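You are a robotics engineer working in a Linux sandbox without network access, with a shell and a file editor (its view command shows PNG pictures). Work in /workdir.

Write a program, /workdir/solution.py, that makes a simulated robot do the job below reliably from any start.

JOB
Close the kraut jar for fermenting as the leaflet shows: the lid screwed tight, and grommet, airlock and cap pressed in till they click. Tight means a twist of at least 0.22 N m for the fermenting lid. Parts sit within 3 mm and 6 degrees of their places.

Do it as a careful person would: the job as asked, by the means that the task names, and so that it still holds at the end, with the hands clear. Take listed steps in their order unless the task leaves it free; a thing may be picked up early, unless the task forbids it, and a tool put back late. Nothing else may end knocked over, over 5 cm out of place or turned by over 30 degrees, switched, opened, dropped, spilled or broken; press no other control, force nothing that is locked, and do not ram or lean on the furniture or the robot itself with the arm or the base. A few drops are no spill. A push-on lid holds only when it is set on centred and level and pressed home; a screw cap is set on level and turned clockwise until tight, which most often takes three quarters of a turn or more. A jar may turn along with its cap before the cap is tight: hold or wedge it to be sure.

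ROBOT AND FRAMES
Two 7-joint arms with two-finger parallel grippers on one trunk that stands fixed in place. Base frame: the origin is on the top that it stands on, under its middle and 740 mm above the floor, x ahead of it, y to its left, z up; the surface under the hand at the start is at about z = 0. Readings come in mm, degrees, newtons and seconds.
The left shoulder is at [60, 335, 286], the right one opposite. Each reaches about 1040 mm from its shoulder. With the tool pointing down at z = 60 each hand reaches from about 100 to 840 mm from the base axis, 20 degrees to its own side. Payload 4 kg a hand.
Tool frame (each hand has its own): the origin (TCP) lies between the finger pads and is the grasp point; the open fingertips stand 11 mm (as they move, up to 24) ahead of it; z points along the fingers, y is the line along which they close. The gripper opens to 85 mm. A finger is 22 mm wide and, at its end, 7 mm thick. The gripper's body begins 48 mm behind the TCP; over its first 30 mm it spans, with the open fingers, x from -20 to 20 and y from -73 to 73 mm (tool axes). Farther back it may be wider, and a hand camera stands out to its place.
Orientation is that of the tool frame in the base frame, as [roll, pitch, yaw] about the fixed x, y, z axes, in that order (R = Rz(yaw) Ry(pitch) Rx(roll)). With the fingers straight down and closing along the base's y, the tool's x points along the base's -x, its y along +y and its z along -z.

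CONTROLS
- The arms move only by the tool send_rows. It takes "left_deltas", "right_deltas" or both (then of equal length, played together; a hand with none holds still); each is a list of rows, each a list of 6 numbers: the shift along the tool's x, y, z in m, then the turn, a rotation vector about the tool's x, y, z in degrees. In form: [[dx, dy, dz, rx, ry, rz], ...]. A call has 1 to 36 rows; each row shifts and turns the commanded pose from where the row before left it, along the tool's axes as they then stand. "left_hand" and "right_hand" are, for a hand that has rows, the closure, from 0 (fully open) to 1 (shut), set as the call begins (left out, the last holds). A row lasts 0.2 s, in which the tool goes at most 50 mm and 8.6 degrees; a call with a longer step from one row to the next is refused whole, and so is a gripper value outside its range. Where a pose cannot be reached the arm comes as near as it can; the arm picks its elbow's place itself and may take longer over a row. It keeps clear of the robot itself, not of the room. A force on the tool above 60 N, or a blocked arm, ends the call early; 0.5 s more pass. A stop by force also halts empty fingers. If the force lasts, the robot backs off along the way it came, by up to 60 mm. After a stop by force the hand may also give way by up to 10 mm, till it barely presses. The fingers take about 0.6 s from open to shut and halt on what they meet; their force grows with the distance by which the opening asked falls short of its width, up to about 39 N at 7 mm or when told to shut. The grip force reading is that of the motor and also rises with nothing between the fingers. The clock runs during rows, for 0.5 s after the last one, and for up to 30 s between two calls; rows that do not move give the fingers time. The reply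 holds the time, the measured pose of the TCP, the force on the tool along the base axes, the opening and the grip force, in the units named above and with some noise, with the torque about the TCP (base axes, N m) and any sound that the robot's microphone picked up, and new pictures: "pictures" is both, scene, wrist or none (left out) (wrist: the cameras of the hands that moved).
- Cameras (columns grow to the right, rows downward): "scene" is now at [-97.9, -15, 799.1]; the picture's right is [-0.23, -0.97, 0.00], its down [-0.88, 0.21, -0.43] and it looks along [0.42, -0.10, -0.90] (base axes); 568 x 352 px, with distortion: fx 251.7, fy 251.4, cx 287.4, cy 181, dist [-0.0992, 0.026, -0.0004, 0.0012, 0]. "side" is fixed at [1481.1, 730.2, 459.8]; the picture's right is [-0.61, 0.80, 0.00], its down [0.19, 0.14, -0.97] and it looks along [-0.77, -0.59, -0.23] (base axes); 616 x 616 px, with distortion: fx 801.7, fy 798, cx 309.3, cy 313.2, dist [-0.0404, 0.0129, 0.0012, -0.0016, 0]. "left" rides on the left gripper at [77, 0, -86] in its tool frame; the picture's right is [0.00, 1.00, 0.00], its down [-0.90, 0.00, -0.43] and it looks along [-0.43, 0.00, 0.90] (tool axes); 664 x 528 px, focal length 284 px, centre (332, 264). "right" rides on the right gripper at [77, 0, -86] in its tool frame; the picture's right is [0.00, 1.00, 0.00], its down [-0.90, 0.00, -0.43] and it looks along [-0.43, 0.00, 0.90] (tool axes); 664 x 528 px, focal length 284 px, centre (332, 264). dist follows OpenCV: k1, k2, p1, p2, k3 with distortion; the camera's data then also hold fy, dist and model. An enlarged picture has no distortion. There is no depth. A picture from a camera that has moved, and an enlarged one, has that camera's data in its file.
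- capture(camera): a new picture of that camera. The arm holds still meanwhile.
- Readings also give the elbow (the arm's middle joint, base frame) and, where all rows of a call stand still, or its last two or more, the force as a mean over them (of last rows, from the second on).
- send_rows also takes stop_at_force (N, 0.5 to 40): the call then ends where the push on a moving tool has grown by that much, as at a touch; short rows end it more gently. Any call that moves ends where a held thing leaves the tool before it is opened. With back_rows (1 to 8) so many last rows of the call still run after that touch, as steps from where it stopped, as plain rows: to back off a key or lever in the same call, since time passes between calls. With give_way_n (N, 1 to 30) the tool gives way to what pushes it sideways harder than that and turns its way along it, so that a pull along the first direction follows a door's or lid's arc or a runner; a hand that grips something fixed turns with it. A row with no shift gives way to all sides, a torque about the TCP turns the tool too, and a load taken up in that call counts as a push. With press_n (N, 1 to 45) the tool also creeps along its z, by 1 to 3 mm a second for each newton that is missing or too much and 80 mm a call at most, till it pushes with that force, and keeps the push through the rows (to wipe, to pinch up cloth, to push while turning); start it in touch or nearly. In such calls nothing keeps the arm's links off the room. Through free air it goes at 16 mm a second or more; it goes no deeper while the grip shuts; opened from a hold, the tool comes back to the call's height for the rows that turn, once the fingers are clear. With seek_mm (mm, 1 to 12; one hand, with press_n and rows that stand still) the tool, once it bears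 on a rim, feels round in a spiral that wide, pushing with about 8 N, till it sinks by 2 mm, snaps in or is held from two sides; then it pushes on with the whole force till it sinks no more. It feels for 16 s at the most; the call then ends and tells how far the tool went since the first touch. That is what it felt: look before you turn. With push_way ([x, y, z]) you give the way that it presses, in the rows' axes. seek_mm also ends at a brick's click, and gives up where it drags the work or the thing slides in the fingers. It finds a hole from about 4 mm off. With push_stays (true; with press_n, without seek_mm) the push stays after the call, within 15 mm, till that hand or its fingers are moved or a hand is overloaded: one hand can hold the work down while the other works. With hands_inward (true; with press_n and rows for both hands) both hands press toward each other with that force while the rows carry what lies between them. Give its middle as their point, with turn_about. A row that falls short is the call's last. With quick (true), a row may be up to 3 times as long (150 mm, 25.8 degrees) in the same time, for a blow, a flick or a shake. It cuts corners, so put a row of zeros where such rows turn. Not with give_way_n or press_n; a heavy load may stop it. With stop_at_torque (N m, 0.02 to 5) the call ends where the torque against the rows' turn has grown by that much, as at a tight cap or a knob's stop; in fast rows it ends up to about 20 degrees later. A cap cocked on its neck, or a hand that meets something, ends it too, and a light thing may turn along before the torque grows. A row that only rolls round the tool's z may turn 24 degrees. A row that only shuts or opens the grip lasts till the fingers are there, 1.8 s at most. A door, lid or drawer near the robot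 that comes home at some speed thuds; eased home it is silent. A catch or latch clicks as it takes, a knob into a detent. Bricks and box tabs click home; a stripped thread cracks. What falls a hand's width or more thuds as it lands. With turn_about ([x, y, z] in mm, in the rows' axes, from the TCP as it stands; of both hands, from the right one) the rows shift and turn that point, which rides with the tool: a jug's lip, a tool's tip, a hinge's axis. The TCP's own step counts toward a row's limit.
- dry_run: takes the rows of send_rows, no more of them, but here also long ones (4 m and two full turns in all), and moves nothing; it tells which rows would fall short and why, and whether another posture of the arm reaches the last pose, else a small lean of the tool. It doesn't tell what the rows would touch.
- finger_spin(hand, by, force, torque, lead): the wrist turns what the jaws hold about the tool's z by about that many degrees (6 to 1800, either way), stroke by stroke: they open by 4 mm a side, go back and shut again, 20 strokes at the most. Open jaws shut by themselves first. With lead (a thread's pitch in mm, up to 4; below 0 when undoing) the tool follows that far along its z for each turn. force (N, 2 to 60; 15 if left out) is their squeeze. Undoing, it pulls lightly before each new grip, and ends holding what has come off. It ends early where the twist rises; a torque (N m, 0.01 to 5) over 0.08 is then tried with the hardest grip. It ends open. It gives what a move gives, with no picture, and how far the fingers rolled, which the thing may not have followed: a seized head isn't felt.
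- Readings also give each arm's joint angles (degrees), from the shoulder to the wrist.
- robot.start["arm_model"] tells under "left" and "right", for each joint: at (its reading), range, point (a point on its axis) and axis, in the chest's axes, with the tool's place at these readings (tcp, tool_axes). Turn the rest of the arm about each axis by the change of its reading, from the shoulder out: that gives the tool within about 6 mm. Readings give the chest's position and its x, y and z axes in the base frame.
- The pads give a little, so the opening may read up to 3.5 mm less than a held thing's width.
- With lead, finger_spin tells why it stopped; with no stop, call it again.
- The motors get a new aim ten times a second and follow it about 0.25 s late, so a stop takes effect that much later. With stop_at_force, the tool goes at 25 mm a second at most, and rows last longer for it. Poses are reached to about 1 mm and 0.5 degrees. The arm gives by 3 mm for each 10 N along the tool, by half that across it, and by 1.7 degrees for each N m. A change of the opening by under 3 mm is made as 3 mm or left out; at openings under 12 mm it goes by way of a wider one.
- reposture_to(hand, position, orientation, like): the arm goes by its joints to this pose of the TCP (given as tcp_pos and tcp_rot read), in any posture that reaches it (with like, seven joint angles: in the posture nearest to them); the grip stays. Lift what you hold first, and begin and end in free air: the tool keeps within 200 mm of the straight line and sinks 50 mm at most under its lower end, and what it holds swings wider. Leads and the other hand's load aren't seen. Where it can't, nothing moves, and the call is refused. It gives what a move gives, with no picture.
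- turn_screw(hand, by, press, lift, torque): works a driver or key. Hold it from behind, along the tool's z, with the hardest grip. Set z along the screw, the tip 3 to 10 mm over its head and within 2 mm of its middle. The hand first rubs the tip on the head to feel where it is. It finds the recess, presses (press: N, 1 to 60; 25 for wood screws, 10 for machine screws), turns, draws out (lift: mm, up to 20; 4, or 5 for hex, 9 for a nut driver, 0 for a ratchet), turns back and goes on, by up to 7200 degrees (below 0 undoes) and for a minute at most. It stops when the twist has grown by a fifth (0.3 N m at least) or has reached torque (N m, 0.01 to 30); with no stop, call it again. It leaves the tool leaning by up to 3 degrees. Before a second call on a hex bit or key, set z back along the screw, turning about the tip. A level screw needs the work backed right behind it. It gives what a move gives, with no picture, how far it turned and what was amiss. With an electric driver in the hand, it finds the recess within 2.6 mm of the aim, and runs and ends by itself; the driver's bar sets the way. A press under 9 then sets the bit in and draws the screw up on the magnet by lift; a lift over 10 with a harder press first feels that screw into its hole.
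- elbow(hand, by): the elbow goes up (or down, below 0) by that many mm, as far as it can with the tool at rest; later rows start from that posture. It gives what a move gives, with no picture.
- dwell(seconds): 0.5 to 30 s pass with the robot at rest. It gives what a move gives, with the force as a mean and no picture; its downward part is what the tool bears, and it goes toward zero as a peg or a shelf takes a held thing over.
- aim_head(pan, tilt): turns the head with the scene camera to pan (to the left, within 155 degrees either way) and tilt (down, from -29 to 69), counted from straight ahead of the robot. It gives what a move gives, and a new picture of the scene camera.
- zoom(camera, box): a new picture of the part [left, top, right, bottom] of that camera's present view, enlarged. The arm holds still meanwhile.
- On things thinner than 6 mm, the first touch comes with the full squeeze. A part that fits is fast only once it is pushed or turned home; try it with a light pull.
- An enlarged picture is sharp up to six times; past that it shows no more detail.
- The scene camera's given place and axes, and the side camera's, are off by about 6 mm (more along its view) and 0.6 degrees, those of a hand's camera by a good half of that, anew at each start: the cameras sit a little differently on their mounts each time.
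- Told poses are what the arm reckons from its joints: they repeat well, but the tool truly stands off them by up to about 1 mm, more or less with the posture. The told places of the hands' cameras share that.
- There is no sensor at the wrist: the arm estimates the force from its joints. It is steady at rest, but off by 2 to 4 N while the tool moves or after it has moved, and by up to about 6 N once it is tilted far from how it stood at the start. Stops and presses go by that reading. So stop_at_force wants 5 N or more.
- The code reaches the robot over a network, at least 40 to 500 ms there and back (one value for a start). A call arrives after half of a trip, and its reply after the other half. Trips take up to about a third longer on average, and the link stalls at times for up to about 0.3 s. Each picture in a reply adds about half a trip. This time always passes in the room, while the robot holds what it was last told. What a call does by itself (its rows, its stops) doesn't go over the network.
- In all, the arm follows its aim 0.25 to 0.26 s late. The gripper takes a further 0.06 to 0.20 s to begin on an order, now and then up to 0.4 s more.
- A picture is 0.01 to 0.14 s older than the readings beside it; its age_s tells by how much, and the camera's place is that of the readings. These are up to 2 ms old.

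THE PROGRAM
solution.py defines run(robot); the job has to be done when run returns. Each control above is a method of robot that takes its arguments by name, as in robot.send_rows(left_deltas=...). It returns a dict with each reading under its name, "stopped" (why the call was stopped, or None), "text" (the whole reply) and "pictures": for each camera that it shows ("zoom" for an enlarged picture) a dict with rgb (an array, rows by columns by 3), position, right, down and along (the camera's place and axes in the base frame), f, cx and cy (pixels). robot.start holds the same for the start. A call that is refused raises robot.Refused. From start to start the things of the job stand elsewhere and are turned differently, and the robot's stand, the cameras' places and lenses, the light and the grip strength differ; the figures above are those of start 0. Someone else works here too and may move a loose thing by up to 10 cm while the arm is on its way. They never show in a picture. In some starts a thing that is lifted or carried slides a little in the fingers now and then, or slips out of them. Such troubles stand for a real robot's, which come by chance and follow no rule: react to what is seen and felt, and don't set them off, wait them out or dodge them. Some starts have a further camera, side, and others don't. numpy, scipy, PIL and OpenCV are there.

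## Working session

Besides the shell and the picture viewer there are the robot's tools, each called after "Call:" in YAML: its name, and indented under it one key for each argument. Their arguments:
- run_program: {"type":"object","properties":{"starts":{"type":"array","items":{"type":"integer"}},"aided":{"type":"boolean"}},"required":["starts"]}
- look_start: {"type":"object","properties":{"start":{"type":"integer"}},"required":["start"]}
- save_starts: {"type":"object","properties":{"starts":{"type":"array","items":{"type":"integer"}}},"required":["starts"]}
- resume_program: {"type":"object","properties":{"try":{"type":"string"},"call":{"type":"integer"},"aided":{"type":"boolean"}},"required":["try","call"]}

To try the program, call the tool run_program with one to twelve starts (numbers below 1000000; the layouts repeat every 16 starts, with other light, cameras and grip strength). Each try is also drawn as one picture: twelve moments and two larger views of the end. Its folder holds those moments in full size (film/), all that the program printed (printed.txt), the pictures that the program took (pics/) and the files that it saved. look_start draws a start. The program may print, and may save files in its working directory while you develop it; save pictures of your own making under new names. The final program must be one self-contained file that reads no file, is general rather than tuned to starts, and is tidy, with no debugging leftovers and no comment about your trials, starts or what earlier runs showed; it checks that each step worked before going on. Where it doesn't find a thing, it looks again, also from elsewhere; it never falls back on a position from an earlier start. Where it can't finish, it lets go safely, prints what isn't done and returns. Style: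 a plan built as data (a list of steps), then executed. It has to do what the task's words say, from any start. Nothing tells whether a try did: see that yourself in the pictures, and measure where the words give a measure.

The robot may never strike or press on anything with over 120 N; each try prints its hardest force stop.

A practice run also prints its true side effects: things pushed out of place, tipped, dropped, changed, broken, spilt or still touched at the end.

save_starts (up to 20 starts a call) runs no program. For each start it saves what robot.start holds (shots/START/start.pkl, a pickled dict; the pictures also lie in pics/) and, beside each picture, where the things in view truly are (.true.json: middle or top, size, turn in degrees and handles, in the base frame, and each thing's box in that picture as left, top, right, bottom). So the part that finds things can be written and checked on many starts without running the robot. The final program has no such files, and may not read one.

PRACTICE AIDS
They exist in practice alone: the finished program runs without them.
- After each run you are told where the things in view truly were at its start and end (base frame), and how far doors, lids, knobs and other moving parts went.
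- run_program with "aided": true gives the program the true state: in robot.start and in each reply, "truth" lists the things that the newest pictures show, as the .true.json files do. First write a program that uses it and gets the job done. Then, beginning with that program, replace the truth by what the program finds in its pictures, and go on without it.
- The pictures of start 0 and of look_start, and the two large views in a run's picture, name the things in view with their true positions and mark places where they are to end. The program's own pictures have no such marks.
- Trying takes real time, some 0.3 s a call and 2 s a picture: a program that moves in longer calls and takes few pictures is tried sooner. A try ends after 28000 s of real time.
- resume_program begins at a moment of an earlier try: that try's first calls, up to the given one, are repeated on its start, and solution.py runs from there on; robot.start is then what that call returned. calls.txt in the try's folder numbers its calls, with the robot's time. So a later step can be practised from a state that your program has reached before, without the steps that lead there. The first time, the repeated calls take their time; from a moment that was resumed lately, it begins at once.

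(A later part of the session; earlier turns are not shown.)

```bash
cd /workdir/dev; cat p0_head.py p1_geom.py p2_shapes.py p2b_parts.py
```

```text
"""Close the kraut jar: plate, weight, seal, lid, grommet, airlock cup, bell and cap, in the leaflet's order.

Lengths are in mm, angles in degrees and forces in N. Things are found by colour and measured by fitting their
outlines to the edges in the pictures. The list PLAN near the end holds the steps that run() carries out.
"""

import heapq
from dataclasses import dataclass
from functools import cached_property
from typing import Callable

import cv2
import numpy as np
from scipy.optimize import least_squares
from scipy.spatial.transform import Rotation

# ----------------------------------------------------------------------------- geometry

UP = np.array([0.0, 0.0, 1.0])


def vec(*values):
    return np.array(values, float)


def unit(v):
    return v / max(np.linalg.norm(v), 1e-12)


def heading(degrees):
    return vec(np.cos(np.radians(degrees)), np.sin(np.radians(degrees)), 0)


def bearing(v):
    return float(np.degrees(np.arctan2(v[1], v[0])))


def wrap(degrees):
    return (degrees + 180) % 360 - 180


def angle_between(a, b):
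    return float(np.degrees(np.arccos(np.clip(unit(a) @ unit(b), -1, 1))))


def turn(rotation_vector):
    """Rotation matrix of a rotation vector in degrees."""
    return cv2.Rodrigues(np.radians(np.asarray(rotation_vector, float)))[0]


def turn_onto(a, b):
    """The smallest rotation that takes the direction a to the direction b."""
    axis = np.cross(a, b)
    if np.linalg.norm(axis) < 1e-9:
        axis = np.cross(a, vec(0.6, 0.8, 0.01))
    return turn(unit(axis) * angle_between(a, b))


def roll_pitch_yaw(R):
    yaw = bearing(R[:, 0])
    rest = turn(-UP * yaw) @ R
    return [bearing((rest[1, 1], -rest[1, 2])), bearing((rest[0, 0], -rest[2, 0])), yaw]


class Pose:
    """A rigid placement: origin p (mm) and axes R."""

    def __init__(self, p=(0, 0, 0), R=np.eye(3)):
        self.p, self.R = np.array(p, float), np.array(R, float)

    def __matmul__(self, other):
        return Pose(self.p + self.R @ other.p, self.R @ other.R)

    @property
    def z(self):
        return self.R[:, 2]

    def inverse(self):
        return Pose(-self.R.T @ self.p, self.R.T)

    def carry(self, points):
        return np.asarray(points) @ self.R.T + self.p

    def local(self, points):
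        return (np.asarray(points) - self.p) @ self.R

    def shifted(self, by):
        return Pose(self.p + by, self.R)

    def nudged(self, step, about=(0, 0, 0)):
        """Shifted by step[:3] and turned by step[3:] (degrees) about one of its own points."""
        R = turn(step[3:]) @ self.R
        return Pose(self.carry(about) + step[:3] - R @ np.asarray(about, float), R)

    def step_to(self, other):
        return np.r_[other.p - self.p, Rotation.from_matrix(other.R @ self.R.T).as_rotvec(degrees=True)]


def hand_axes(yaw, lean=0.0):
    """Tool axes with the fingers down, the camera toward yaw and the wrist leaning over to the camera's side."""
    x = heading(yaw)
    return turn(np.cross(UP, x) * lean) @ np.c_[x, np.cross(-UP, x), -UP]


# ----------------------------------------------------------------------------- shapes

def ring(radius, z, count=None, centre=(0, 0)):
    """Points and tangents of a level circle."""
    a = np.linspace(0, 2 * np.pi, count or int(np.clip(radius * 4, 24, 110)), endpoint=False)
    points = np.c_[centre[0] + radius * np.cos(a), centre[1] + radius * np.sin(a), np.full(len(a), float(z))]
    return points, np.c_[-np.sin(a), np.cos(a), 0 * a]


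def line(a, b, spacing=2.0):
    """Points and tangents of a straight edge."""
    a, b = np.asarray(a, float), np.asarray(b, float)
    count = max(2, int(np.linalg.norm(b - a) / spacing))
    return a + (np.arange(count)[:, None] + 0.5) / count * (b - a), np.tile(unit(b - a), (count, 1))


def loop(corners, spacing=2.0):
    return [line(a, b, spacing) for a, b in zip(corners, np.roll(corners, -1, 0))]


def joined(curves):
    return np.vstack([c[0] for c in curves]), np.vstack([c[1] for c in curves])


class Shape:
    """A solid with its edges and faces, in its own frame, standing on z = 0."""

    edges = faces = None
    radius = height = 0.0

    def contours(self, eye):
        return []

    @property
    def middle(self):
        return vec(0, 0, self.height / 2)

    def hides(self, points, eye):
        """Which points lie behind the solid as seen from the eye."""
        return np.zeros(len(points), bool)

    def outline(self, eye):
        """The edge points, with their tangents, that the eye can see."""
        points, tangents = joined(self.edges + self.contours(eye))
        seen = ~self.hides(points, eye)
        return points[seen], tangents[seen]


class Round(Shape):
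    """A turned part. Its profile lists (radius, z) round the section; a third value marks a soft edge."""

    GRID = 5

    def __init__(self, *profile):
        self.profile = np.array([p[:2] for p in profile], float)
        self.radius, self.height = self.profile.max(0)
        self.edges = [ring(p[0], p[1]) for p in profile if p[0] > 0 and len(p) == 2]
        section = np.zeros((int(self.height * self.GRID) + 9, int(self.radius * self.GRID) + 9), np.uint8)
        corners = self.profile * self.GRID + [0, 4]
        cv2.fillPoly(section, [np.round(corners).astype(np.int32)], 1)
        self.section = cv2.erode(section, np.ones((3, 3), np.uint8)) > 0
        rings = np.array([ring(r, z, 28)[0] for r, z in self.profile])
        onward = np.roll(rings, -1, 0)
        self.faces = np.stack([rings, np.roll(rings, -1, 1), np.roll(onward, -1, 1), onward], 2).reshape(-1, 4, 3)

    def resting(self, place, tilt=0.0, yaw=0.0):
        """Its pose on the table, with the middle over a place and the axis tipped over toward yaw."""
        R = turn(np.cross(UP, heading(yaw)) * tilt)
        lowest = (self.profile @ vec(-np.sin(np.radians(tilt)), R[2, 2])).min()
        return Pose(vec(*(place[:2] - (R @ self.middle)[:2]), -lowest), R)

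    def hides(self, points, eye):
        way = eye - points
        way /= np.linalg.norm(way, axis=1, keepdims=True)
        probes = points[:, None] + way[:, None] * np.arange(0.9, np.hypot(2 * self.radius, self.height), 1.4)[:, None]
        rows = np.clip(np.round(probes[..., 2] * self.GRID).astype(int) + 4, 0, self.section.shape[0] - 1)
        columns = np.round(np.hypot(probes[..., 0], probes[..., 1]) * self.GRID).astype(int)
        return self.section[rows, np.minimum(columns, self.section.shape[1] - 1)].any(1)

    def contours(self, eye):
        curves = []
        for (r, z), (r_next, z_next) in zip(self.profile, np.roll(self.profile, -1, 0)):
            if r == r_next and z_next - z > 4 and 0 < r < np.hypot(*eye[:2]):
                spread = np.degrees(np.arccos(r / np.hypot(*eye[:2])))
                for side in (-spread, spread):
                    foot = r * heading(bearing(eye) + side)
                    curves.append(line(foot + UP * z, foot + UP * z_next, 1.5))
        return curves


class Prism(Shape):
    """A convex plan drawn up to a height, with further edges on or above it."""

    def __init__(self, plan, height, extra=(), foot=True):
        low, high = np.c_[plan, np.zeros(len(plan))], np.c_[plan, np.full(len(plan), float(height))]
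        self.radius, self.height = np.linalg.norm(plan, axis=1).max(), height
        self.edges = loop(high) + (loop(low) if foot else []) + list(extra)
        self.faces = [high] + list(np.stack([low, np.roll(low, -1, 0), np.roll(high, -1, 0), high], 1))
        self.normals = np.cross(np.roll(low, -1, 0) - low, UP)[:, :2]
        self.normals /= np.linalg.norm(self.normals, axis=1, keepdims=True)
        self.offsets = (self.normals * plan).sum(1)

    def resting(self, place, tilt=0.0, yaw=0.0):
        return Pose(vec(*place[:2], 0), turn(UP * yaw))

    def hides(self, points, eye):
        normals = np.vstack([np.c_[self.normals, 0 * self.offsets], UP, -UP])
        outside = points @ normals.T - (np.r_[self.offsets, self.height, 0] - 0.3)
        rate = (eye - points) @ normals.T + 1e-9
        leave = np.where(rate > 0, -outside / rate, 1).min(1)
        return np.where(rate < 0, -outside / rate, 0).max(1) < leave


class Board(Shape):
    """A leaning sheet: its lower edge lies along x, and it leans back toward y."""

    def __init__(self, width, depth, height):
        self.radius, self.depth, self.height = width / 2, depth, height
        self.faces = [vec(self.radius, depth, height) * [[-1, 0, 0], [1, 0, 0], [1, 1, 1], [-1, 1, 1]]]
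        self.edges = loop(self.faces[0], 8.0)


def square(half, corner=0.0):
    """The plan of a square, its corners rounded by that radius."""
    if not corner:
        return half * np.array([[1.0, 1], [-1, 1], [-1, -1], [1, -1]])
    return np.array([((half - corner) * 2 ** 0.5 * heading(quarter + 45) + corner * heading(quarter + a))[:2]
                     for quarter in range(0, 360, 90) for a in np.linspace(0, 90, 6)])


# ----------------------------------------------------------------------------- the things of the job

@dataclass(frozen=True)
class Grip:
    """Where the fingers take a part: the height on its axis, the width there and how far the tips reach past."""

    level: float
    width: float
    bite: float
    beside: float = 0.0
    squeeze_to: float = 0.0


@dataclass(frozen=True, eq=False)
class Thing:
    """A thing's look: colour holds ranges of hue, saturation and brightness; tilts are the ways it can rest."""

    name: str
    shape: Shape
    colour: tuple
    tilts: tuple = (0,)
    grip: Grip = None
    dark_hole: bool = False

    @property
    def loose(self):
        return self.grip is not None


SOFT = "soft"
WHITE = ((-60, 300), (0, 0.22), (0.85, 3))
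JAR = Thing("jar", Prism(square(44, 20.5), 85, [ring(37, 135), ring(41, 135), ring(37, 106)], foot=False),
            ((-55, 4), (0.2, 0.9), (0.3, 1.6)))
LEAFLET = Thing("leaflet", Board(420, 151, 265), WHITE)
BLOCK = Thing("block", Prism(square(35), 24, [ring(5.75, 24)]), ((20, 32), (0.5, 0.7), (0.6, 1.25)), dark_hole=True)
PLATE = Thing("plate", Round((0, 0), (33, 0), (33, 4), (6, 4, SOFT), (6, 38.5), (4.5, 40), (0, 40)),
              WHITE, (0, 128), Grip(28, 12, 10))
WEIGHT = Thing("weight", Round((7, 0), (21, 0), (21, 26), (7, 26)),
               ((14, 31), (0.56, 0.95), (0.4, 1.2)), (0, 90), Grip(20, 42, 6), dark_hole=True)
SEAL = Thing("seal", Round((32.5, 0), (35.5, 0), (35.5, 9.5, SOFT), (41, 9.5), (41, 11.5), (32.5, 11.5)),
             ((16, 34), (0.66, 1), (1.0, 3)), (0, 180), Grip(9, 10.8, 6, beside=35.6))
LID = Thing("lid", Round((42, 0), (47, 0), (47, 20), (23, 20), (23, 38), (10.2, 38), (8.9, 36.5), (8.9, 17), (42, 17)),
            ((75, 140), (0.25, 1), (0.2, 1.5)), (0, 180), Grip(30, 46, 7.5))
GROMMET = Thing("grommet", Round((5, 0), (7, 0), (8, 1), (8, 10, SOFT), (14, 10), (14, 20), (6.9, 20), (5.3, 18.5, SOFT)),
                ((-60, 300), (0, 1), (0, 0.48)), (0, 90, 180), Grip(15, 28, 3.5, squeeze_to=23))
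CUP = Thing("cup", Round((0, 0), (3.8, 0), (5, 1.2), (5, 20), (19, 20), (19, 70), (16, 70), (16, 22, SOFT), (0, 22)),
            ((-60, 300), (0, 0.26), (0.6, 3)), (90, 180), Grip(47, 38, 12))
BELL = Thing("bell", Round((8.5, 0), (10.9, 0), (10.9, 30.7), (9.7, 32), (0, 32), (0, 29), (8.5, 29)),
             ((35, 56), (0.52, 1), (0.7, 3)), (0, 90, 180), Grip(26, 22, 6))
CAP = Thing("cap", Round((19.5, 0), (23, 0), (23, 11.7), (21.8, 13), (0, 13), (0, 10), (19.5, 10)),
            ((-12, 17), (0.62, 1), (0.5, 3)), (0, 180), Grip(7, 46, 5))
ON_TABLE = (LID, SEAL, CAP, BELL, PLATE, CUP, GROMMET, BLOCK, WEIGHT)
```

```bash
cd /workdir/dev; cat p3_view.py p4_find.py
```

```text
# ----------------------------------------------------------------------------- pictures

TABLE_RGB = vec(165, 135, 100)


class Mount:
    """How a camera truly sits, against the place that is told for it, and how it renders the table."""

    def __init__(self):
        self.error = np.zeros(6)
        self.table_rgb = None

    def correct(self, told):
        return told @ Pose(self.error[:3], turn(self.error[3:]))


class View:
    """One picture, free of distortion, with its camera and the fingers that stand in its way."""

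    def __init__(self, picture, mount, tool=None, gap=None):
        self.f, self.centre = picture["f"], vec(picture["cx"], picture["cy"])
        self.rgb = np.ascontiguousarray(picture["rgb"])
        if picture.get("dist") is not None:
            lens = np.array([[self.f, 0, self.centre[0]], [0, picture.get("fy", self.f), self.centre[1]], [0, 0, 1]])
            plain = lens.copy()
            plain[1, 1] = self.f
            self.rgb = cv2.undistort(self.rgb, lens, np.array(picture["dist"], float), None, plain)
        u, _, vt = np.linalg.svd(np.c_[picture["right"], picture["down"], picture["along"]])
        self.told = Pose(picture["position"], u @ vt)
        self.mount, self.tool, self.gap = mount, tool, gap
        self.size = np.array(self.rgb.shape[1::-1])
        self.smooth = cv2.GaussianBlur(np.sqrt(self.rgb.astype(np.float32) / 255), (0, 0), 0.8)
        self.table_rgb = mount.table_rgb = self.table_colour()

    def table_colour(self):
        """The table's colour just ahead of the robot; a narrow view keeps what its camera saw last."""
        places = np.mgrid[100:700:12, -200:200:12, 0:1].reshape(3, -1).T
        places = places[self.shows(places)]
        last = self.mount.table_rgb
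        if len(places) < 60 or (last is not None and self.f > self.size[0]):
            return TABLE_RGB if last is None else last
        colours = self.sample(self.project(places)[None], self.rgb)[0] + 1.0
        if last is not None:
            ratios = np.log(colours / last)
            colours = colours[(np.ptp(ratios, axis=1) < 0.2) & (np.abs(ratios[:, 1]) < 0.5)]
        return np.median(colours, 0) if len(colours) >= 40 else last

    @cached_property
    def hsv(self):
        """Hue (-60 to 300), saturation and brightness, balanced so that the table has brightness 1."""
        balanced = self.smooth ** 2 * (255 * TABLE_RGB / self.table_rgb / TABLE_RGB[0]).astype(np.float32)
        hsv = cv2.cvtColor(balanced, cv2.COLOR_RGB2HSV)
        hsv[..., 0] = (hsv[..., 0] + 60) % 360 - 60
        return hsv

    def coloured(self, colour):
        low, high = np.array(colour, float).T
        return cv2.inRange(self.hsv, low, high) > 0

    @property
    def camera(self):
        return self.mount.correct(self.told)

    def project(self, points, camera=None):
        local = (camera or self.camera).local(points)
        return local[..., :2] / np.maximum(local[..., 2:], 1.0) * self.f + self.centre - 0.5

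    def on_level(self, pixels, z):
        """Where the rays through these pixels meet the height z."""
        camera, pixels = self.camera, np.asarray(pixels, float)
        rays = np.concatenate([(pixels + 0.5 - self.centre) / self.f, np.ones(pixels.shape[:-1] + (1,))], -1)
        rays = rays @ camera.R.T
        return camera.p + rays * (z - camera.p[2]) / np.minimum(rays[..., 2:], -1e-3)

    def scale(self, point):
        """Pixels per mm at a point."""
        return self.f / max(self.camera.local(point)[2], 1.0)

    def shows(self, points, border=2):
        pixels = self.project(points)
        inside = ((pixels > border) & (pixels < self.size - 1 - border)).all(-1)
        if self.tool is None:
            return inside
        return inside & ~behind_fingers(self.tool.local(points), self.tool.local(self.camera.p), self.gap)

    def sample(self, pixels, image=None):
        pixels = np.asarray(pixels, np.float32)
        flat = pixels.reshape(-1, pixels.shape[-2], 2)
        image = self.smooth if image is None else image
        values = cv2.remap(image, flat[..., 0], flat[..., 1], cv2.INTER_LINEAR, borderMode=cv2.BORDER_REPLICATE)
        return values.reshape(pixels.shape[:-1] + image.shape[2:])

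    def cover(self, shape, pose):
        """The mask of the pixels that a thing covers."""
        mask = np.zeros(self.rgb.shape[:2], np.uint8)
        camera = pose.inverse() @ self.camera
        faces = shape.faces
        for face in self.project(faces, camera) if isinstance(faces, np.ndarray) else [self.project(f, camera) for f in faces]:
            cv2.fillConvexPoly(mask, np.round(np.clip(face, -4000, 4000) * 8).astype(np.int32), 1, shift=3)
        return mask > 0


def tip_reach(gap):
    """How far the fingertips stand ahead of the TCP at an opening."""
    return np.sqrt(57.5 ** 2 - (gap / 2 - 5) ** 2) - 32.6


def finger_boxes(gap):
    """Pad, backing, knuckle and links of both fingers as (low, high) corners in the tool frame."""
    y, tip = gap / 2, tip_reach(gap)
    one = np.array([[(-11, y, tip - 38), (11, y + 7, tip)],
                    [(-7.5, y + 7, tip - 43), (7.5, y + 14, tip - 6)],
                    [(-14, y - 1, tip - 56), (14, y + 31, tip - 38)],
                    [(-20, 0.35 * y, -95), (20, 61 + 0.28 * y, tip - 56)]])
    other = one.copy()
    other[:, :, 1] = -one[:, ::-1, 1]
    return np.concatenate([one, other, [[(-20, -38, -100), (20, 38, -48)]]])


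def behind_fingers(points, eye, gap):
    """Which points (tool frame) the gripper hides from its own camera."""
    boxes = finger_boxes(gap) + vec(-0.8, 0.8)[:, None]
    way = (points - eye)[..., None, None, :] + 1e-9
    crossings = (boxes - eye) / way
    enter, leave = crossings.min(-2).max(-1), crossings.max(-2).min(-1)
    return ((enter < leave) & (enter < 1) & (leave > 0)).any(-1)


# ----------------------------------------------------------------------------- fitting shapes to edges

EDGE_FLOOR = 0.006


def visible_edges(view, shape, pose, screens=()):
    """A thing's edge points in view: in its own frame, in the picture, and their normals there."""
    eye = view.camera.p
    points, tangents = shape.outline(pose.local(eye))
    placed = pose.carry(points)
    seen = view.shows(placed)
    for other, other_pose in screens:
        seen &= ~other.hides(other_pose.local(placed), other_pose.local(eye))
    pixels = view.project(placed[seen])
    along = view.project(pose.carry(points + 0.1 * tangents)[seen]) - pixels
    along /= np.linalg.norm(along, axis=1, keepdims=True) + 1e-12
    return points[seen], pixels, along[:, ::-1] * [1, -1]


def edge_profiles(view, pixels, normals, reach):
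    """How sharply the colour changes at whole-pixel steps along each normal."""
    steps = np.arange(-reach - 1, reach + 2)
    across = pixels[:, None] + normals[:, None] * steps[:, None]
    along = normals[:, None, ::-1] * [1, -1]
    colours = sum(view.sample(across + along * side) for side in (-1.5, 0, 1.5)) / 3
    change = (colours[:, 2:] - colours[:, :-2]) / 2
    grey = change.mean(-1, keepdims=True)
    return np.sqrt(grey[..., 0] ** 2 + 3 * ((change - grey) ** 2).sum(-1))


def nearest_edges(view, pixels, normals, reach):
    """For each point, the offset along its normal to the likeliest edge, and how clear that edge is."""
    reach = int(np.ceil(reach)) + 1
    strength = edge_profiles(view, pixels, normals, reach)
    before, middle, after = strength[:, :-2], strength[:, 1:-1], strength[:, 2:]
    steps = np.arange(1 - reach, reach)
    clear = np.where((middle > before) & (middle >= after), middle ** 2 / (middle ** 2 + EDGE_FLOOR ** 2), 0)
    best = (clear * np.sqrt(middle) * np.exp(-(steps / reach) ** 2 * 2)).argmax(1)
    rows = np.arange(len(pixels))
    a, b, c = before[rows, best], middle[rows, best], after[rows, best]
    return steps[best] + np.clip((a - c) / (2 * np.minimum(a - 2 * b + c, -1e-9)), -0.5, 0.5), clear[rows, best]


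def fit_edges(sights, place, spread, reaches, screens=()):
    """Least squares on edges. sights: (view, shape) pairs; place(x) gives the shapes' poses and may set
    mounts; spread: how far each unknown is expected from zero; reaches: search widths in mm, round by round."""
    spread = np.array(spread, float)
    x = np.zeros(len(spread))
    for reach in reaches:
        found = []
        for (view, shape), pose in zip(sights, place(x)):
            points, pixels, normals = visible_edges(view, shape, pose, screens)
            width = max(2.0, reach * view.scale(pose.carry(shape.middle)))
            offsets, clear = nearest_edges(view, pixels, normals, width) if len(points) else (np.zeros(0),) * 2
            found.append((points, normals, pixels + normals * offsets[:, None], clear, np.full(len(points), width)))

        def misses(values):
            return np.concatenate([((view.project(pose.carry(f[0])) - f[2]) * f[1]).sum(1)
                                   for (view, _), pose, f in zip(sights, place(values), found)])

        clear, width = (np.concatenate([f[i] for f in found]) for i in (3, 4))
        miss = misses(x)
        slopes = np.array([(misses(x + 0.01 * axis) - miss) / 0.01 for axis in np.eye(len(x))]).T
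        step = np.zeros(len(x))
        for softness in (1.0, 0.6, 0.4, 0.3):
            weights = clear / (1 + ((miss + slopes @ step) / (softness * width)) ** 2) ** 2 / (0.5 * width) ** 2
            step = -np.linalg.solve(slopes.T @ (slopes * weights[:, None]) + np.diag(spread ** -2),
                                    slopes.T @ (weights * miss) + x / spread ** 2)
        x = x + step
    return place(x)


def edge_support(view, shape, pose, screens=()):
    """The share of a thing's visible edges that the picture bears out."""
    points, pixels, normals = visible_edges(view, shape, pose, screens)
    if len(points) < 20:
        return 0.0
    width = max(1.2, 0.4 * view.scale(pose.carry(shape.middle)))
    offsets, clear = nearest_edges(view, pixels, normals, 2 * width)
    return float(np.mean(clear * (np.abs(offsets) < width)))


def edge_votes(view, shape, pose, shifts, spacing, screens):
    """How much edge the outline meets under each of these shifts."""
    points, _, normals = visible_edges(view, shape, pose, screens)
    if len(points) < 20:
        return np.zeros(len(shifts))
    every = 1 + len(points) // 250
    points, normals = points[::every], normals[::every]
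    width = max(1.0, spacing * view.scale(pose.carry(shape.middle)))
    soft = view.smooth if width < 1.3 else cv2.GaussianBlur(view.smooth, (0, 0), 0.6 * width)
    moved = view.project(pose.carry(points) + shifts[:, None])
    change = (view.sample(moved + normals * width, soft) - view.sample(moved - normals * width, soft)) / 2
    grey = change.mean(-1, keepdims=True)
    strength = np.sqrt(grey[..., 0] ** 2 + 3 * ((change - grey) ** 2).sum(-1))
    return (strength / (strength + 4 * EDGE_FLOOR)).mean(1)


def slide_to_edges(views, shape, pose, ways, reach, screens=()):
    """The pose, shifted along two directions by up to reach mm, whose outline meets the most edges."""
    scale = max(view.scale(pose.carry(shape.middle)) for view in views)
    ticks = np.linspace(-reach, reach, int(np.clip(reach * scale, 5, 14)) * 2 + 1)
    shifts = np.stack(np.meshgrid(ticks, ticks), -1).reshape(-1, 2) @ np.array(ways)
    votes = sum(edge_votes(view, shape, pose, shifts, ticks[1] - ticks[0], screens) for view in views)
    return pose.shifted(shifts[votes.argmax()]) if votes.any() else pose


LEVEL = (vec(1, 0, 0), vec(0, 1, 0))
FINE = (2.5, 1.5, 1.0, 0.6, 0.4, 0.4)


def fit_pose(views, shape, pose, spread, reaches=FINE, screens=()):
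    """Refine a pose; spread gives the play in x, y, z (mm) and about them (degrees), 0 where it is fixed."""
    free = np.flatnonzero(spread)

    def place(x):
        step = np.zeros(6)
        step[free] = x
        return [pose.nudged(step, shape.middle)] * len(views)

    return fit_edges([(view, shape) for view in views], place, np.array(spread)[free], reaches, screens)[0]


# ----------------------------------------------------------------------------- finding things

@dataclass
class Sighting:
    view: View
    pose: Pose
    score: float


def share_in_view(view, shape, pose, screens=()):
    outline = shape.outline(pose.local(view.camera.p))[0]
    return len(visible_edges(view, shape, pose, screens)[0]) / max(len(outline), 1)


def match(view, thing, pose, screens=()):
    """From 0 to 1: how well the picture shows the thing at that pose, by its edges and its colour."""
    if share_in_view(view, thing.shape, pose, screens) < 0.4:
        return 0.0
    support = edge_support(view, thing.shape, pose, screens)
    inside = view.cover(thing.shape, pose)
    for other, other_pose in screens:
        inside &= ~view.cover(other, other_pose)
    share = (view.coloured(thing.colour) & inside).sum() / max(inside.sum(), 1)
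    return support * float(np.interp(share, (0.05, 0.4), (0.85 if thing.dark_hole else 0.0, 1.0)))


def on_table(places):
    return (np.hypot(places[..., 0], places[..., 1]) < 1150) & (places[..., 0] > -150)


def blobs(view, mask, z, least, most):
    """The patches of a mask that would cover between least and most mm^2 at the height z: (place, patch)."""
    count, labels, stats, centres = cv2.connectedComponentsWithStats(mask.astype(np.uint8))
    places = view.on_level(centres, z)
    depths = view.camera.local(places)[:, 2]
    areas = stats[:, 4] * (depths / view.f) ** 2 * depths / np.linalg.norm(places - view.camera.p, axis=1)
    good = (areas > least) & (areas < most) & (stats[:, 4] > 5) & on_table(places) & view.shows(places)
    return [(places[i], labels == i) for i in sorted(np.flatnonzero(good[1:]) + 1, key=lambda i: -areas[i])]


def likely_places(view, thing, ignore):
    """Where patches of the thing's colour, or dark spots like its hole, lie in a picture."""
    shape = thing.shape
    plan = np.pi * shape.radius ** 2
    mask = cv2.morphologyEx((view.coloured(thing.colour) & ~ignore).astype(np.uint8), cv2.MORPH_OPEN, np.ones((2, 2)))
    found = blobs(view, mask, shape.height / 2, 0.12 * plan, 2 * plan + 4 * shape.radius * shape.height)[:6]
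    if thing.dark_hole:
        value = view.hsv[..., 2]
        size = int(28 * view.scale(view.on_level(view.size / 2, 0))) | 1
        dark = value < 0.72 * cv2.morphologyEx(value, cv2.MORPH_CLOSE, np.ones((size + 4, size + 4)))
        for place, _ in blobs(view, dark & ~ignore, shape.height, 30, 260):
            around = np.median(view.sample(view.project(place + ring(14, 0)[0])[None], view.hsv)[0], 0)
            if 10 < around[0] < 36 and around[2] > 0.55:
                found.append((place, None))
    return found


def first_guesses(view, thing, place, patch, tilt):
    """The resting poses at a place that are worth fitting."""
    shape = thing.shape
    if isinstance(shape, Prism):
        return [shape.resting(place, 0, yaw) for yaw in (0, 22, 45, 68)]
    if tilt % 180 == 0:
        return [shape.resting(place, tilt)]
    if patch is None:
        return []
    rated = []
    for yaw in range(0, 360, 18):
        pose = shape.resting(place, tilt, yaw)
        cover = cv2.moments(view.cover(shape, pose).astype(np.uint8))
        if cover["m00"]:
            pose = pose.shifted(place - view.on_level(vec(cover["m10"], cover["m01"]) / cover["m00"], place[2]))
            cover = view.cover(shape, pose)
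            rated.append((np.count_nonzero(cover & patch) / np.count_nonzero(cover | patch), yaw, pose))
    rated.sort(key=lambda entry: -entry[0])
    opposite = [entry for entry in rated if abs(wrap(entry[1] - rated[0][1])) > 120]
    return [pose for overlap, _, pose in rated[:1] + opposite[:1] if overlap > 0.35]


def settle(views, shape, pose, reach, screens=()):
    """Fit a resting thing: it may shift over its support and turn about the upright."""
    turns = isinstance(shape, Prism) or abs(pose.z[2]) < 0.99
    pose = slide_to_edges(views, shape, pose, LEVEL, reach, screens)
    return fit_pose(views, shape, pose, (3, 3, 0, 0, 0, 10 if turns else 0), (3, 2, 1.2, 0.7, 0.4), screens)


def sightings(view, thing, tilts, ignore, near=None, within=np.inf):
    """All places in one picture where the thing seems to rest, the best first."""
    found = []
    for place, patch in likely_places(view, thing, ignore):
        if near is not None and np.hypot(*(place - near)[:2]) > within:
            continue
        for tilt in tilts:
            for guess in first_guesses(view, thing, place, patch, tilt):
                if share_in_view(view, thing.shape, guess) > 0.6:
                    pose = settle([view], thing.shape, guess, 5 if patch is None else 6 + thing.shape.radius / 4)
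                    found.append(Sighting(view, pose, match(view, thing, pose)))
    return sorted((s for s in found if s.score > 0.5), key=lambda s: -s.score)


def agreed(found, shape):
    """Of sightings from several pictures, those of the one place that has the most support: one per picture."""
    middles = np.array([s.pose.carry(shape.middle) for s in found]).reshape(-1, 3)
    groups = []
    for middle in middles:
        close = [s for s, other in zip(found, middles) if np.linalg.norm(other - middle) < 22]
        groups.append(list({id(s.view): s for s in sorted(close, key=lambda s: s.score)}.values()))
    return max(groups, key=lambda group: sum((s.score - 0.45) ** 2 for s in group), default=[])


def jar_place(views):
    """The middle of the largest patch of kraut, or None."""
    places = []
    for view in views:
        mask = cv2.morphologyEx(view.coloured(JAR.colour).astype(np.uint8), cv2.MORPH_OPEN, np.ones((3, 3)))
        patches = blobs(view, mask, 65, 2500, 22000)
        if patches:
            places.append(min(patches, key=lambda found: np.median(view.hsv[found[1], 0]))[0])
    return np.median(places, 0) * [1, 1, 0] if places else None


def fit_jar(views, place):
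    """The jar's pose from several pictures at once, as its glass shows too many edges for one."""
    shape = JAR.shape
    guesses = [slide_to_edges(views, shape, shape.resting(place, 0, yaw), LEVEL, 16) for yaw in range(0, 90, 10)]
    pose = max(guesses, key=lambda guess: sum(edge_votes(v, shape, guess, np.zeros((1, 3)), 1.2, ()) for v in views))
    return fit_pose(views, shape, pose, (2, 2, 0, 0, 0, 5), (1.5, 1.2, 0.8, 0.6, 0.4, 0.4))


def find_leaflet(views, jar):
    """The leaflet's pose, or None: a white board that faces the jar, with bare table round its foot."""
    board = LEAFLET.shape
    inner = vec(board.radius, board.depth, board.height) * [(x, h, h) for x in np.linspace(-0.92, 0.92, 7)
                                                           for h in (0.06, 0.3, 0.6, 0.9)]
    outer = np.array([(x, -18, 0) for x in np.linspace(-200, 200, 7)] + [(x, y, 0) for x in (-230, 230) for y in (0, 25)])
    whites = [cv2.blur(view.coloured(WHITE).astype(np.float32), (7, 7)) for view in views]

    def best(grid):
        along = np.c_[np.cos(np.radians(grid[:, 2])), np.sin(np.radians(grid[:, 2])), 0 * grid[:, 2]]
        axes = np.stack([along, np.cross(UP, along), np.tile(UP, (len(grid), 1))], 1)
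        means = []
        for probes in (inner, outer):
            points = probes @ axes + (grid * [1, 1, 0])[:, None]
            total, weight = 0.0, 0.0
            for view, white in zip(views, whites):
                pixels = view.project(points)
                seen = ((pixels > 0) & (pixels < view.size * [1, 1 if view.tool is None else 0.6])).all(-1)
                total, weight = total + view.sample(pixels, white) * seen, weight + seen
            means.append(((total + 0.15) / (weight + 0.3)).mean(1))
        scores = means[0] - means[1]
        return grid[scores.argmax()], scores.max()

    coarse = np.mgrid[-100:1000:20, -700:700:20, -50:51:10].reshape(3, -1).T.astype(float)
    away = coarse[:, :2] - jar[:2]
    coarse[:, 2] += np.degrees(np.arctan2(away[:, 1], away[:, 0])) - 90
    coarse = coarse[np.abs(np.linalg.norm(away, axis=1) - 370) < 230]
    rough = max((best(part) for part in np.array_split(coarse, 8)), key=lambda found: found[1])[0]
    (x, y, yaw), score = best(rough + np.mgrid[-30:31:5, -30:31:5, -10:11:2].reshape(3, -1).T)
    if score < 0.4:
        return None
    return fit_pose(views, board, Pose((x, y, 0), turn(UP * yaw)), (15, 15, 0, 0, 0, 3), (14, 10, 7, 5))


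def calibrate(mount, groups):
    """Set a hand camera's mount so that its sightings of each standing thing meet in one place."""
    marks = []
    for index, (shape, group) in enumerate(groups):
        for s in group:
            if s.view.mount is mount and share_in_view(s.view, shape, s.pose) > 0.9:
                middle = fit_pose([s.view], shape, s.pose, (3, 3, 5, 0, 0, 0), (1.5, 1, 0.6, 0.4)).carry(shape.middle)
                seen = s.view.camera.local(middle)
                marks.append((index, s.view, s.pose.carry(shape.middle), seen[:2] / seen[2]))
    starts = {index: middle for index, _, middle, _ in marks}

    def misses(x):
        mount.error = x[:6]
        moves = x[6:].reshape(-1, 2)
        seen = [(view.camera.local(starts[index] + vec(*moves[index], 0)), ray) for index, view, _, ray in marks]
        return np.r_[np.ravel([at[:2] - ray * at[2] for at, ray in seen]), x[:3] / 20, x[3:6] / 2, x[6:] / 100]

    mount.error = least_squares(misses, np.zeros(6 + 2 * len(groups)), loss="soft_l1", f_scale=0.3).x[:6]
    return len(marks)
```

```bash
cd /workdir/dev; cat p5_arm.py p6_room.py
```

```text
# ----------------------------------------------------------------------------- the arms

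class Setback(Exception):
    """Something did not work out, and the step has to be taken up again."""


class Chain:
    """The joints of one arm: where its links stand at given angles, and which angles reach a pose."""

    def __init__(self, model, chest):
        self.at, self.limits = np.array(model["at"]), np.array(model["range"])
        self.points = chest.carry(model["point"])
        self.axes = np.array([chest.R @ unit(np.array(axis)) for axis in model["axis"]])
        self.tool = chest @ Pose(model["tcp"], np.array(model["tool_axes"]).T)
        points, axes, tools = self.place(np.zeros((1, 7)))
        self.signs = np.sign([axes[0, joint, 1 if joint % 2 else 2] for joint in range(7)])
        self.upright_tool = tools[0].R
        self.shoulder = vec(*points[0, 0, :2], points[0, 1, 2])
        self.upper, self.fore, self.hand = np.diff(np.r_[points[0, 1::2, 2], tools[0].p[2]])

    def place(self, postures):
        """For each posture: a point and the axis of every joint, and the tool's pose."""
        R, shift = np.tile(np.eye(3), (len(postures), 1, 1)), np.zeros((len(postures), 3))
        points, axes = [], []
        for point, axis, change in zip(self.points, self.axes, (np.asarray(postures) - self.at).T):
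            points.append(R @ point + shift)
            axes.append(R @ axis)
            R = R @ Rotation.from_rotvec(np.outer(change, axis), degrees=True).as_matrix()
            shift = points[-1] - R @ point
        return np.stack(points, 1), np.stack(axes, 1), [Pose(*frame) @ self.tool for frame in zip(shift, R)]

    def margin(self, posture):
        return float(np.minimum(posture - self.limits[:, 0], self.limits[:, 1] - posture).min())

    def solve(self, tool, swivel=0.0, like=np.zeros(7)):
        """Elbow-up angles for a tool pose, or None; swivel turns the upper arm out of the wrist's direction."""
        wrist = tool.p - tool.z * self.hand - self.shoulder
        first = wrap(bearing(wrist) + swivel)
        out = wrist @ heading(first)
        cosine = (wrist @ wrist + self.upper ** 2 - self.fore ** 2) / (2 * self.upper * np.hypot(out, wrist[2]))
        if abs(cosine) > 1:
            return None
        second = bearing((wrist[2], out)) - np.degrees(np.arccos(cosine))
        R = turn(UP * first) @ turn((0, second, 0))
        fore = R.T @ wrist - UP * self.upper
        third, fourth = bearing(fore), angle_between(UP, fore)
        rest = (R @ turn(UP * third) @ turn((0, fourth, 0))).T @ tool.R @ self.upright_tool.T
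        fifth, sixth, seventh = bearing(rest[:, 2]), angle_between(UP, rest[:, 2]), bearing(rest[2] * [-1, 1, 0])
        postures = [wrap(vec(first, second, third, fourth, fifth + flip, sixth * side, seventh + flip)) * self.signs
                    for flip, side in ((0, 1), (180, -1))]
        return min((q for q in postures if self.margin(q) > 4), key=lambda q: np.abs(q - like).sum(), default=None)

    def swivel(self, posture):
        wrist = self.place([posture])[0][0, 5] - self.shoulder
        return wrap(posture[0] * self.signs[0] - bearing(wrist))


class Link:
    """The robot, with its newest readings and the sounds heard so far."""

    def __init__(self, robot):
        self.robot, self.readings, self.sounds = robot, dict(robot.start), []

    def call(self, control, **arguments):
        reply = getattr(self.robot, control)(**arguments)
        self.readings.update(reply)
        self.sounds.append(str(reply.get("heard", "")))
        return reply

    def heard(self, sound, since):
        return any(sound in noise for noise in self.sounds[since:])


class Arm:
    """One arm with its gripper and camera. aim is the pose last commanded; held is the part's pose in the tool frame."""

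    STILL = [0.0] * 6
    GIVE = 0.6

    def __init__(self, link, side):
        self.link, self.side, self.mount = link, side, Mount()
        chest = Pose(link.readings["chest position"], np.array(link.readings["chest axes"]).T)
        self.chain = Chain(link.readings["arm_model"][side], chest)
        self.aim, self.part, self.held = self.pose, None, None

    def reading(self, name):
        return np.array(self.link.readings[f"{self.side}_{name}"], float)

    @property
    def pose(self):
        return Pose(self.reading("tcp_pos"), Rotation.from_euler("xyz", self.reading("tcp_rot"), degrees=True).as_matrix())

    @property
    def posture(self):
        return self.reading("joint angles")

    @property
    def gap(self):
        return float(self.reading("finger_gap"))

    def still_holds(self):
        grip = self.part.grip
        squeezing = self.reading("grip_force") > 2
        return bool(squeezing and (grip.squeeze_to or grip.width) * 0.4 < self.gap < grip.width + 15)

    def outcome(self, reply):
        """Why a call ended early, if it did. A lost part is a setback."""
        stopped = reply["stopped"]
        if stopped:
            self.aim = self.pose
        if self.part is not None and not self.still_holds():
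            part, self.part = self.part, None
            raise Setback(f"the {part.name} left the fingers")
        return stopped

    def send(self, rows, **options):
        return self.outcome(self.link.call("send_rows", **{f"{self.side}_deltas": rows}, **options))

    def rows_to(self, target, pace):
        step = self.aim.step_to(target)
        count = int(max(1, np.ceil(np.linalg.norm(step[:3]) / pace), np.ceil(np.linalg.norm(step[3:]) / 6)))
        frames = [self.aim.nudged(step * row / count).R for row in range(count)]
        return [np.r_[R.T @ step[:3] / 1000 / count, R.T @ step[3:] / count].tolist() for R in frames]

    def move(self, target, pace=30.0, stop_at_force=None):
        """Go straight to a pose. With stop_at_force, tell whether a touch ended the way."""
        options = {"stop_at_force": stop_at_force} if stop_at_force else {}
        for _ in range(8):
            rows, rest = self.rows_to(target, pace), self.aim.step_to(target)
            self.aim = self.aim.nudged(rest * min(1, 36 / len(rows)))
            stopped = self.send(rows[:36], **options)
            if stopped and stop_at_force and "as was asked" in stopped:
                return True
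            if stopped and "left the tool" not in stopped:
                raise Setback(f"the {self.side} arm was {stopped}")
            if not stopped and len(rows) <= 36:
                return False
        raise Setback(f"the {self.side} arm does not get on")

    def swing(self, tool, posture):
        """Go by the joints to a pose in free air."""
        reply = self.link.call("reposture_to", hand=self.side, position=tool.p.tolist(),
                               orientation=roll_pitch_yaw(tool.R), like=posture.tolist())
        self.aim = tool
        stopped = self.outcome(reply)
        if stopped and "left the tool" not in stopped:
            raise Setback(f"the {self.side} arm was {stopped}")

    def open_to(self, gap):
        self.send([self.STILL], **{f"{self.side}_hand": float(np.clip(1 - gap / 85, 0, 1))})

    def let_go(self):
        part, self.part = self.part, None
        self.open_to(max(self.gap, part.grip.width) + 10)

    def press(self, force, rows=5, **options):
        """Push straight down with a force, which stays on until the next move."""
        self.send([self.STILL] * rows, press_n=force, push_way=(-UP @ self.aim.R).tolist(), **options)
        self.aim = Pose(self.pose.p - UP * self.GIVE * force, self.aim.R)

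    def look(self):
        picture = self.link.call("capture", camera=self.side)["pictures"][self.side]
        self.last_view = View(picture, self.mount, self.pose, self.gap)
        return self.last_view

    def look_closely(self, point, radius):
        """An enlarged picture of what lies within a radius of a point."""
        wide, camera = self.last_view, self.pose @ self.last_view.tool.inverse() @ self.last_view.camera
        half = np.minimum(max(45, radius * wide.f / camera.local(point)[2]) / wide.size[1], 0.5) * wide.size
        middle = np.clip(wide.project(point, camera), half, wide.size - half)
        box = np.r_[middle - half, middle + half].round().astype(int).tolist()
        return View(self.link.call("zoom", camera=self.side, box=box)["pictures"]["zoom"], self.mount, self.pose, self.gap)


# ----------------------------------------------------------------------------- room to move

class Solid:
    """A box, or with one number for its plan a cylinder, between two heights of a frame."""

    def __init__(self, frame, plan, low, high):
        self.frame = frame @ Pose(UP * (low + high) / 2)
        self.half = np.r_[plan, (high - low) / 2]

    @classmethod
    def rod(cls, a, b, radius):
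        return cls(Pose(a, turn_onto(UP, b - a)), radius, -0.7 * radius, np.linalg.norm(b - a) + 0.7 * radius)

    def distance(self, points):
        local = np.abs(self.frame.local(points))
        if len(self.half) == 2:
            local = np.c_[np.hypot(local[:, 0], local[:, 1]), local[:, 2]]
        over = local - self.half
        return np.linalg.norm(np.maximum(over, 0), axis=1) + np.minimum(over.max(1), 0)


def solids_of(thing, pose):
    shape = thing.shape
    if thing is JAR:
        return [Solid(pose, (65, 65), 0, 29), Solid(pose, (48, 48), 0, 108), Solid(pose, 42, 0, 135)]
    if thing is LEAFLET:
        sheet = pose @ Pose(R=turn_onto(UP, vec(0, shape.depth, shape.height)))
        behind = pose @ Pose((0, 300, 0))
        return [Solid(sheet @ Pose((0, 50, 0)), (shape.radius + 12, 62), 0, np.hypot(shape.depth, shape.height) + 12),
                Solid(behind, (shape.radius + 60, 105), 0, 1500)]
    if isinstance(shape, Prism):
        return [Solid(pose, shape.offsets[:2], 0, shape.height)]
    return [Solid(pose, r, z, z_next + 1) for (r, z), (r_next, z_next) in zip(shape.profile, shape.profile[1:])
            if r == r_next > 0 and z_next > z]


HEAD_POLE = [Solid(Pose(), 53, 0, 60), Solid(Pose((-30, 0, 0)), (100, 29), 0, 105),
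             Solid.rod(vec(0, 0, 100), vec(-90, 0, 780), 30), Solid(Pose((-110, 0, 0)), 100, 700, 900)]
CAMERA_BOXES = np.array([[(40, -15, -120), (99, 15, -83)], [(-45, -46, -165), (81, 46, -135)],
                         [(-56, -25, -122), (40, 25, -81)]])


def hand_cloud(gap, part=None, held=None):
    """Points (x, y, z, radius) that stand for a gripper and what it holds, in the tool frame."""
    pieces = []
    for low, high in np.concatenate([finger_boxes(gap), CAMERA_BOXES]):
        slim = low[2] > -35 and high[2] > 0
        counts = np.ceil((high - low) / (9 if slim else 21)).astype(int) + 1
        grid = np.stack(np.meshgrid(*map(np.linspace, low, high, counts)), -1).reshape(-1, 3)
        pieces.append(np.c_[grid, np.full(len(grid), 0 if slim else 4)])
    if part is not None:
        rims = held.carry(np.vstack([ring(r, z, 16)[0] for r, z in part.shape.profile]))
        pieces.append(np.c_[rims, np.zeros(len(rims))])
    return np.vstack(pieces)


@dataclass
class Reach:
    """A checked way for an arm to a tool pose: straight in from the hover pose."""

    arm: Arm
    tool: Pose
    hover: Pose
    posture: np.ndarray
    cost: float


class Room:
    """Where everything is, and the ways for the arms through it."""

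    def __init__(self, arms):
        self.arms, self.where, self.stack = arms, {}, [JAR]
        self.marks = [arm.chain.shoulder[:2] for arm in arms]

    def parking(self, arm):
        """The pose in which an arm waits: high, ahead of its shoulder, with the elbow straight up."""
        shoulder = arm.chain.shoulder
        tool = Pose((shoulder[0] + 240, shoulder[1] - 40 * np.sign(shoulder[1]), 400), hand_axes(0))
        return tool, arm.chain.solve(tool)

    def note(self, thing, pose):
        self.where[thing] = pose
        corners = pose.carry(thing.shape.faces[0]) if thing is LEAFLET else [pose.p]
        self.marks += [corner[:2] for corner in corners]

    def beyond_known(self, points):
        """How far points lie outside the part of the table that things were seen on, where walls may stand."""
        hull = cv2.convexHull(np.array(self.marks + [(0, 0)], np.float32))[:, 0].astype(float)
        normals = (np.roll(hull, -1, 0) - hull)[:, ::-1] * [1, -1]
        normals /= np.linalg.norm(normals, axis=1, keepdims=True)
        return (points[:, :2] @ normals.T - (normals * hull).sum(1)).max(1)

    def solids(self, arm, skip=()):
        """All that the arm has to keep off while the other arm is parked."""
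        solids = HEAD_POLE + [s for thing, pose in self.where.items() if thing not in skip for s in solids_of(thing, pose)]
        for other in self.arms:
            solids.append(Solid(Pose(other.chain.shoulder * [1, 1, 0]), 52, 0, other.chain.shoulder[2]))
            if other is not arm:
                tool, posture = self.parking(other)
                joints = [*other.chain.place([posture])[0][0, 1::2], tool.p - 100 * tool.z]
                solids += [Solid.rod(a, b, 70) for a, b in zip(joints, joints[1:])] + [Solid(tool, 110, -170, 30)]
        return solids

    def leeway(self, arm, postures, cloud, solids, tools=None):
        """Over some postures: the least distance to a solid, the least height, the most beyond the known table."""
        joints, _, reckoned = arm.chain.place(postures)
        tools = tools or reckoned
        shoulder, elbow, wrist = joints[:, 1], joints[:, 3], joints[:, 5]
        flange = np.array([tool.p - 145 * tool.z for tool in tools])
        links = np.vstack([a + share * (b - a) for a, b, start in ((shoulder, elbow, 0.45), (elbow, wrist, 0), (wrist, flange, 0))
                           for share in np.linspace(start, 1, 6)])
        points = np.vstack([links] + [tool.carry(cloud[:, :3]) for tool in tools])
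        radii = np.r_[np.repeat([58, 54, 46], 6 * len(tools)), np.tile(cloud[:, 3], len(tools))]
        clear = min((solid.distance(points) - radii).min() for solid in solids)
        return clear, (points[:, 2] - radii).min(), (self.beyond_known(points) + radii).max()

    def reach(self, arm, tool, hover, cloud, solids, least=3.0):
        """The way from a hover pose to a tool pose with its cost, or None where it is out of reach or blocked."""
        tools = [hover.nudged(hover.step_to(tool) * share) for share in (0, 0.4, 0.7, 1)]
        best = None
        for swivel in (0, 20, -20, 40, -40):
            if best is not None and best.cost < 0.25 * abs(swivel) + 10:
                break
            postures = [arm.chain.solve(hover, swivel)]
            for pose in tools[1:]:
                postures.append(None if postures[-1] is None else arm.chain.solve(pose, swivel, postures[-1]))
            if postures[-1] is None or np.abs(np.diff(postures, axis=0)).max() > 30:
                continue
            clear, height, beyond = self.leeway(arm, postures, cloud, solids, tools)
            margin, bent = min(map(arm.chain.margin, postures)), min(abs(q[3]) for q in postures)
            if clear >= least and height > -0.5 and beyond < 260 and bent > 14:
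                cost = (max(0, 30 - clear) + 0.6 * max(0, 25 - margin) + 0.5 * max(0, 45 - bent) + 0.25 * abs(swivel)
                        + 0.15 * max(0, beyond - 60) + 0.02 * abs(postures[0][6]))
                if best is None or cost < best.cost:
                    best = Reach(arm, tool, hover, postures[0], cost)
            elif clear < least - 25 and swivel == 0 and self.hand_blocked(tools, cloud, solids, least):
                break
        return best

    @staticmethod
    def hand_blocked(tools, cloud, solids, least):
        points = np.vstack([tool.carry(cloud[:, :3]) for tool in tools])
        return any(solid.distance(points).min() < least for solid in solids)

    def stopovers(self, arm, ends):
        """Postures that a route may pass: its ends raised and drawn in, and high ones with the fingers down."""
        chain, found = arm.chain, []
        for posture, tool in zip(ends, chain.place(ends)[2]):
            inward = unit((chain.shoulder - tool.p) * [1, 1, 0])
            for rise, back in ((60, 0), (150, 0), (260, 0), (60, 80), (150, 150), (100, -100)):
                found.append(chain.solve(tool.shifted(UP * rise + inward * back), chain.swivel(posture), posture))
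            for way in (-inward, heading(-25 * np.sign(chain.shoulder[1]))):
                for distance in (320, 500):
                    high = chain.solve(Pose(chain.shoulder * [1, 1, 0] + way * distance + UP * 390, hand_axes(bearing(way))))
                    found.append(np.r_[high[:6], posture[6]])
        return [posture for posture in found if posture is not None]

    def route(self, arm, goal, cloud, barred=()):
        """Postures that lead to the goal by straight lines in the joints, clear of everything; None if there are none."""
        solids = self.solids(arm)
        ends = [arm.posture, goal]
        nodes = ends + self.stopovers(arm, ends)
        at_ends = np.array([self.leeway(arm, [end], cloud, solids) for end in ends])

        def free(a, b):
            if any(np.abs(nodes[a] - one).max() < 3 and np.abs(nodes[b] - other).max() < 3 for one, other in barred):
                return False
            touched = at_ends[[end for end in (0, 1) if end in (a, b)]]
            count = int((np.abs(nodes[b] - nodes[a]) / (4, 4, 4, 4, 6, 6, 12)).max()) + 2
            clear, height, beyond = self.leeway(arm, np.linspace(nodes[a], nodes[b], count), cloud, solids)
            return (clear >= min([30, *touched[:, 0] - 3]) and height >= min([50, *touched[:, 1] - 3])
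                    and beyond <= max(130, *at_ends[:, 2]) + 25)

        queue, done = [(0.0, [0])], set()
        while queue:
            _, way = heapq.heappop(queue)
            if way[-1] in done or (len(way) > 1 and not free(*way[-2:])):
                continue
            if way[-1] == 1:
                return [nodes[index] for index in way[1:]]
            done.add(way[-1])
            for onward in set(range(len(nodes))) - done:
                longer = way + [onward]
                hops = np.abs(np.diff([nodes[index] for index in longer + [1]], axis=0))
                heapq.heappush(queue, (hops.max(1).sum() + 0.2 * hops.sum() + 25 * len(longer), longer))
        return None


# ----------------------------------------------------------------------------- ways to take and to put a part

YAWS = range(0, 360, 15)
HOVER = 85.0


def stands(pose):
    return pose.z[2] > 0.9


def opening_for(part):
    return part.grip.width + 18


def grasps(part, pose, lean):
    """Tool poses that take a part where it rests, with the wrist leaning by that much."""
    grip = part.grip
    point = pose.carry(UP * grip.level)
    depth = grip.bite if stands(pose) else min(12.0, point[2] - 3.5)
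    bite = (depth - 11 * abs(np.sin(np.radians(lean)))) / np.cos(np.radians(lean))
    for yaw in YAWS if stands(pose) else bearing(pose.z) + vec(0, 180):
        R = hand_axes(yaw, lean)
        for beside in {grip.beside, -grip.beside}:
            yield Pose(point + R[:, 1] * beside - R[:, 2] * (tip_reach(grip.width) - bite), R)


def ways_to_take(room, part, leans):
    """All checked reaches for a part, the best first."""
    pose, cloud, found = room.where[part], hand_cloud(opening_for(part)), []
    skip = [part] + (room.stack if pose.p[2] > 60 else [])
    for arm in room.arms:
        solids = room.solids(arm, skip)
        for lean in leans:
            for tool in grasps(part, pose, lean):
                reach = room.reach(arm, tool, tool.shifted(-HOVER * tool.z), cloud, solids)
                if reach is not None:
                    sight = np.linspace(reach.hover.carry((77, 0, -86)), pose.carry(part.shape.middle), 20)
                    reach.cost += max(0, 25 - min(solid.distance(sight).min() for solid in solids))
                    reach.cost += 0.15 * abs(lean) + 0.015 * np.abs(reach.posture - arm.posture).sum()
                    found.append(reach)
    return sorted(found, key=lambda reach: reach.cost)


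def way_to_put(room, arm, part, held, goal, rise, yaws=YAWS):
    """The best reach that brings a held part down to a goal pose, which may be turned about the upright."""
    upright_hand = (goal @ held.inverse()).z[2] < -0.95
    solids = room.solids(arm, [part] + (room.stack if upright_hand and goal.p[2] > 60 else []))
    cloud, found = hand_cloud(part.grip.width + 10), []
    for yaw in yaws:
        tool = goal.nudged(np.r_[0, 0, 0, UP * yaw], part.shape.middle) @ held.inverse()
        found.append(room.reach(arm, tool, tool.shifted(UP * rise), cloud, solids))
    return min(filter(None, found), key=lambda reach: reach.cost + 0.01 * np.abs(reach.posture - arm.posture).sum(),
               default=None)


def free_places(room, arm, part):
    """Open places on the table that are easy to reach, the best first."""
    places = np.mgrid[150:700:25, -300:301:25, 15:16].reshape(3, -1).T.astype(float)
    solids = room.solids(arm, [part])
    space = np.min([solid.distance(places) for solid in solids], 0) - part.shape.radius
    costs = (np.maximum(0, 90 - space) + np.maximum(0, 180 - np.linalg.norm(places - room.where[JAR].p, axis=1))
             + sum(0.3 * np.maximum(0, np.abs(np.linalg.norm((places - a.chain.shoulder)[:, :2], axis=1) - 450) - 80)
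                   * (1 if a is arm else 0.3) for a in room.arms))
    usable = (space > 25) & (room.beyond_known(places) < -10)
    return places[usable][np.argsort(costs[usable])] * [1, 1, 0]
```

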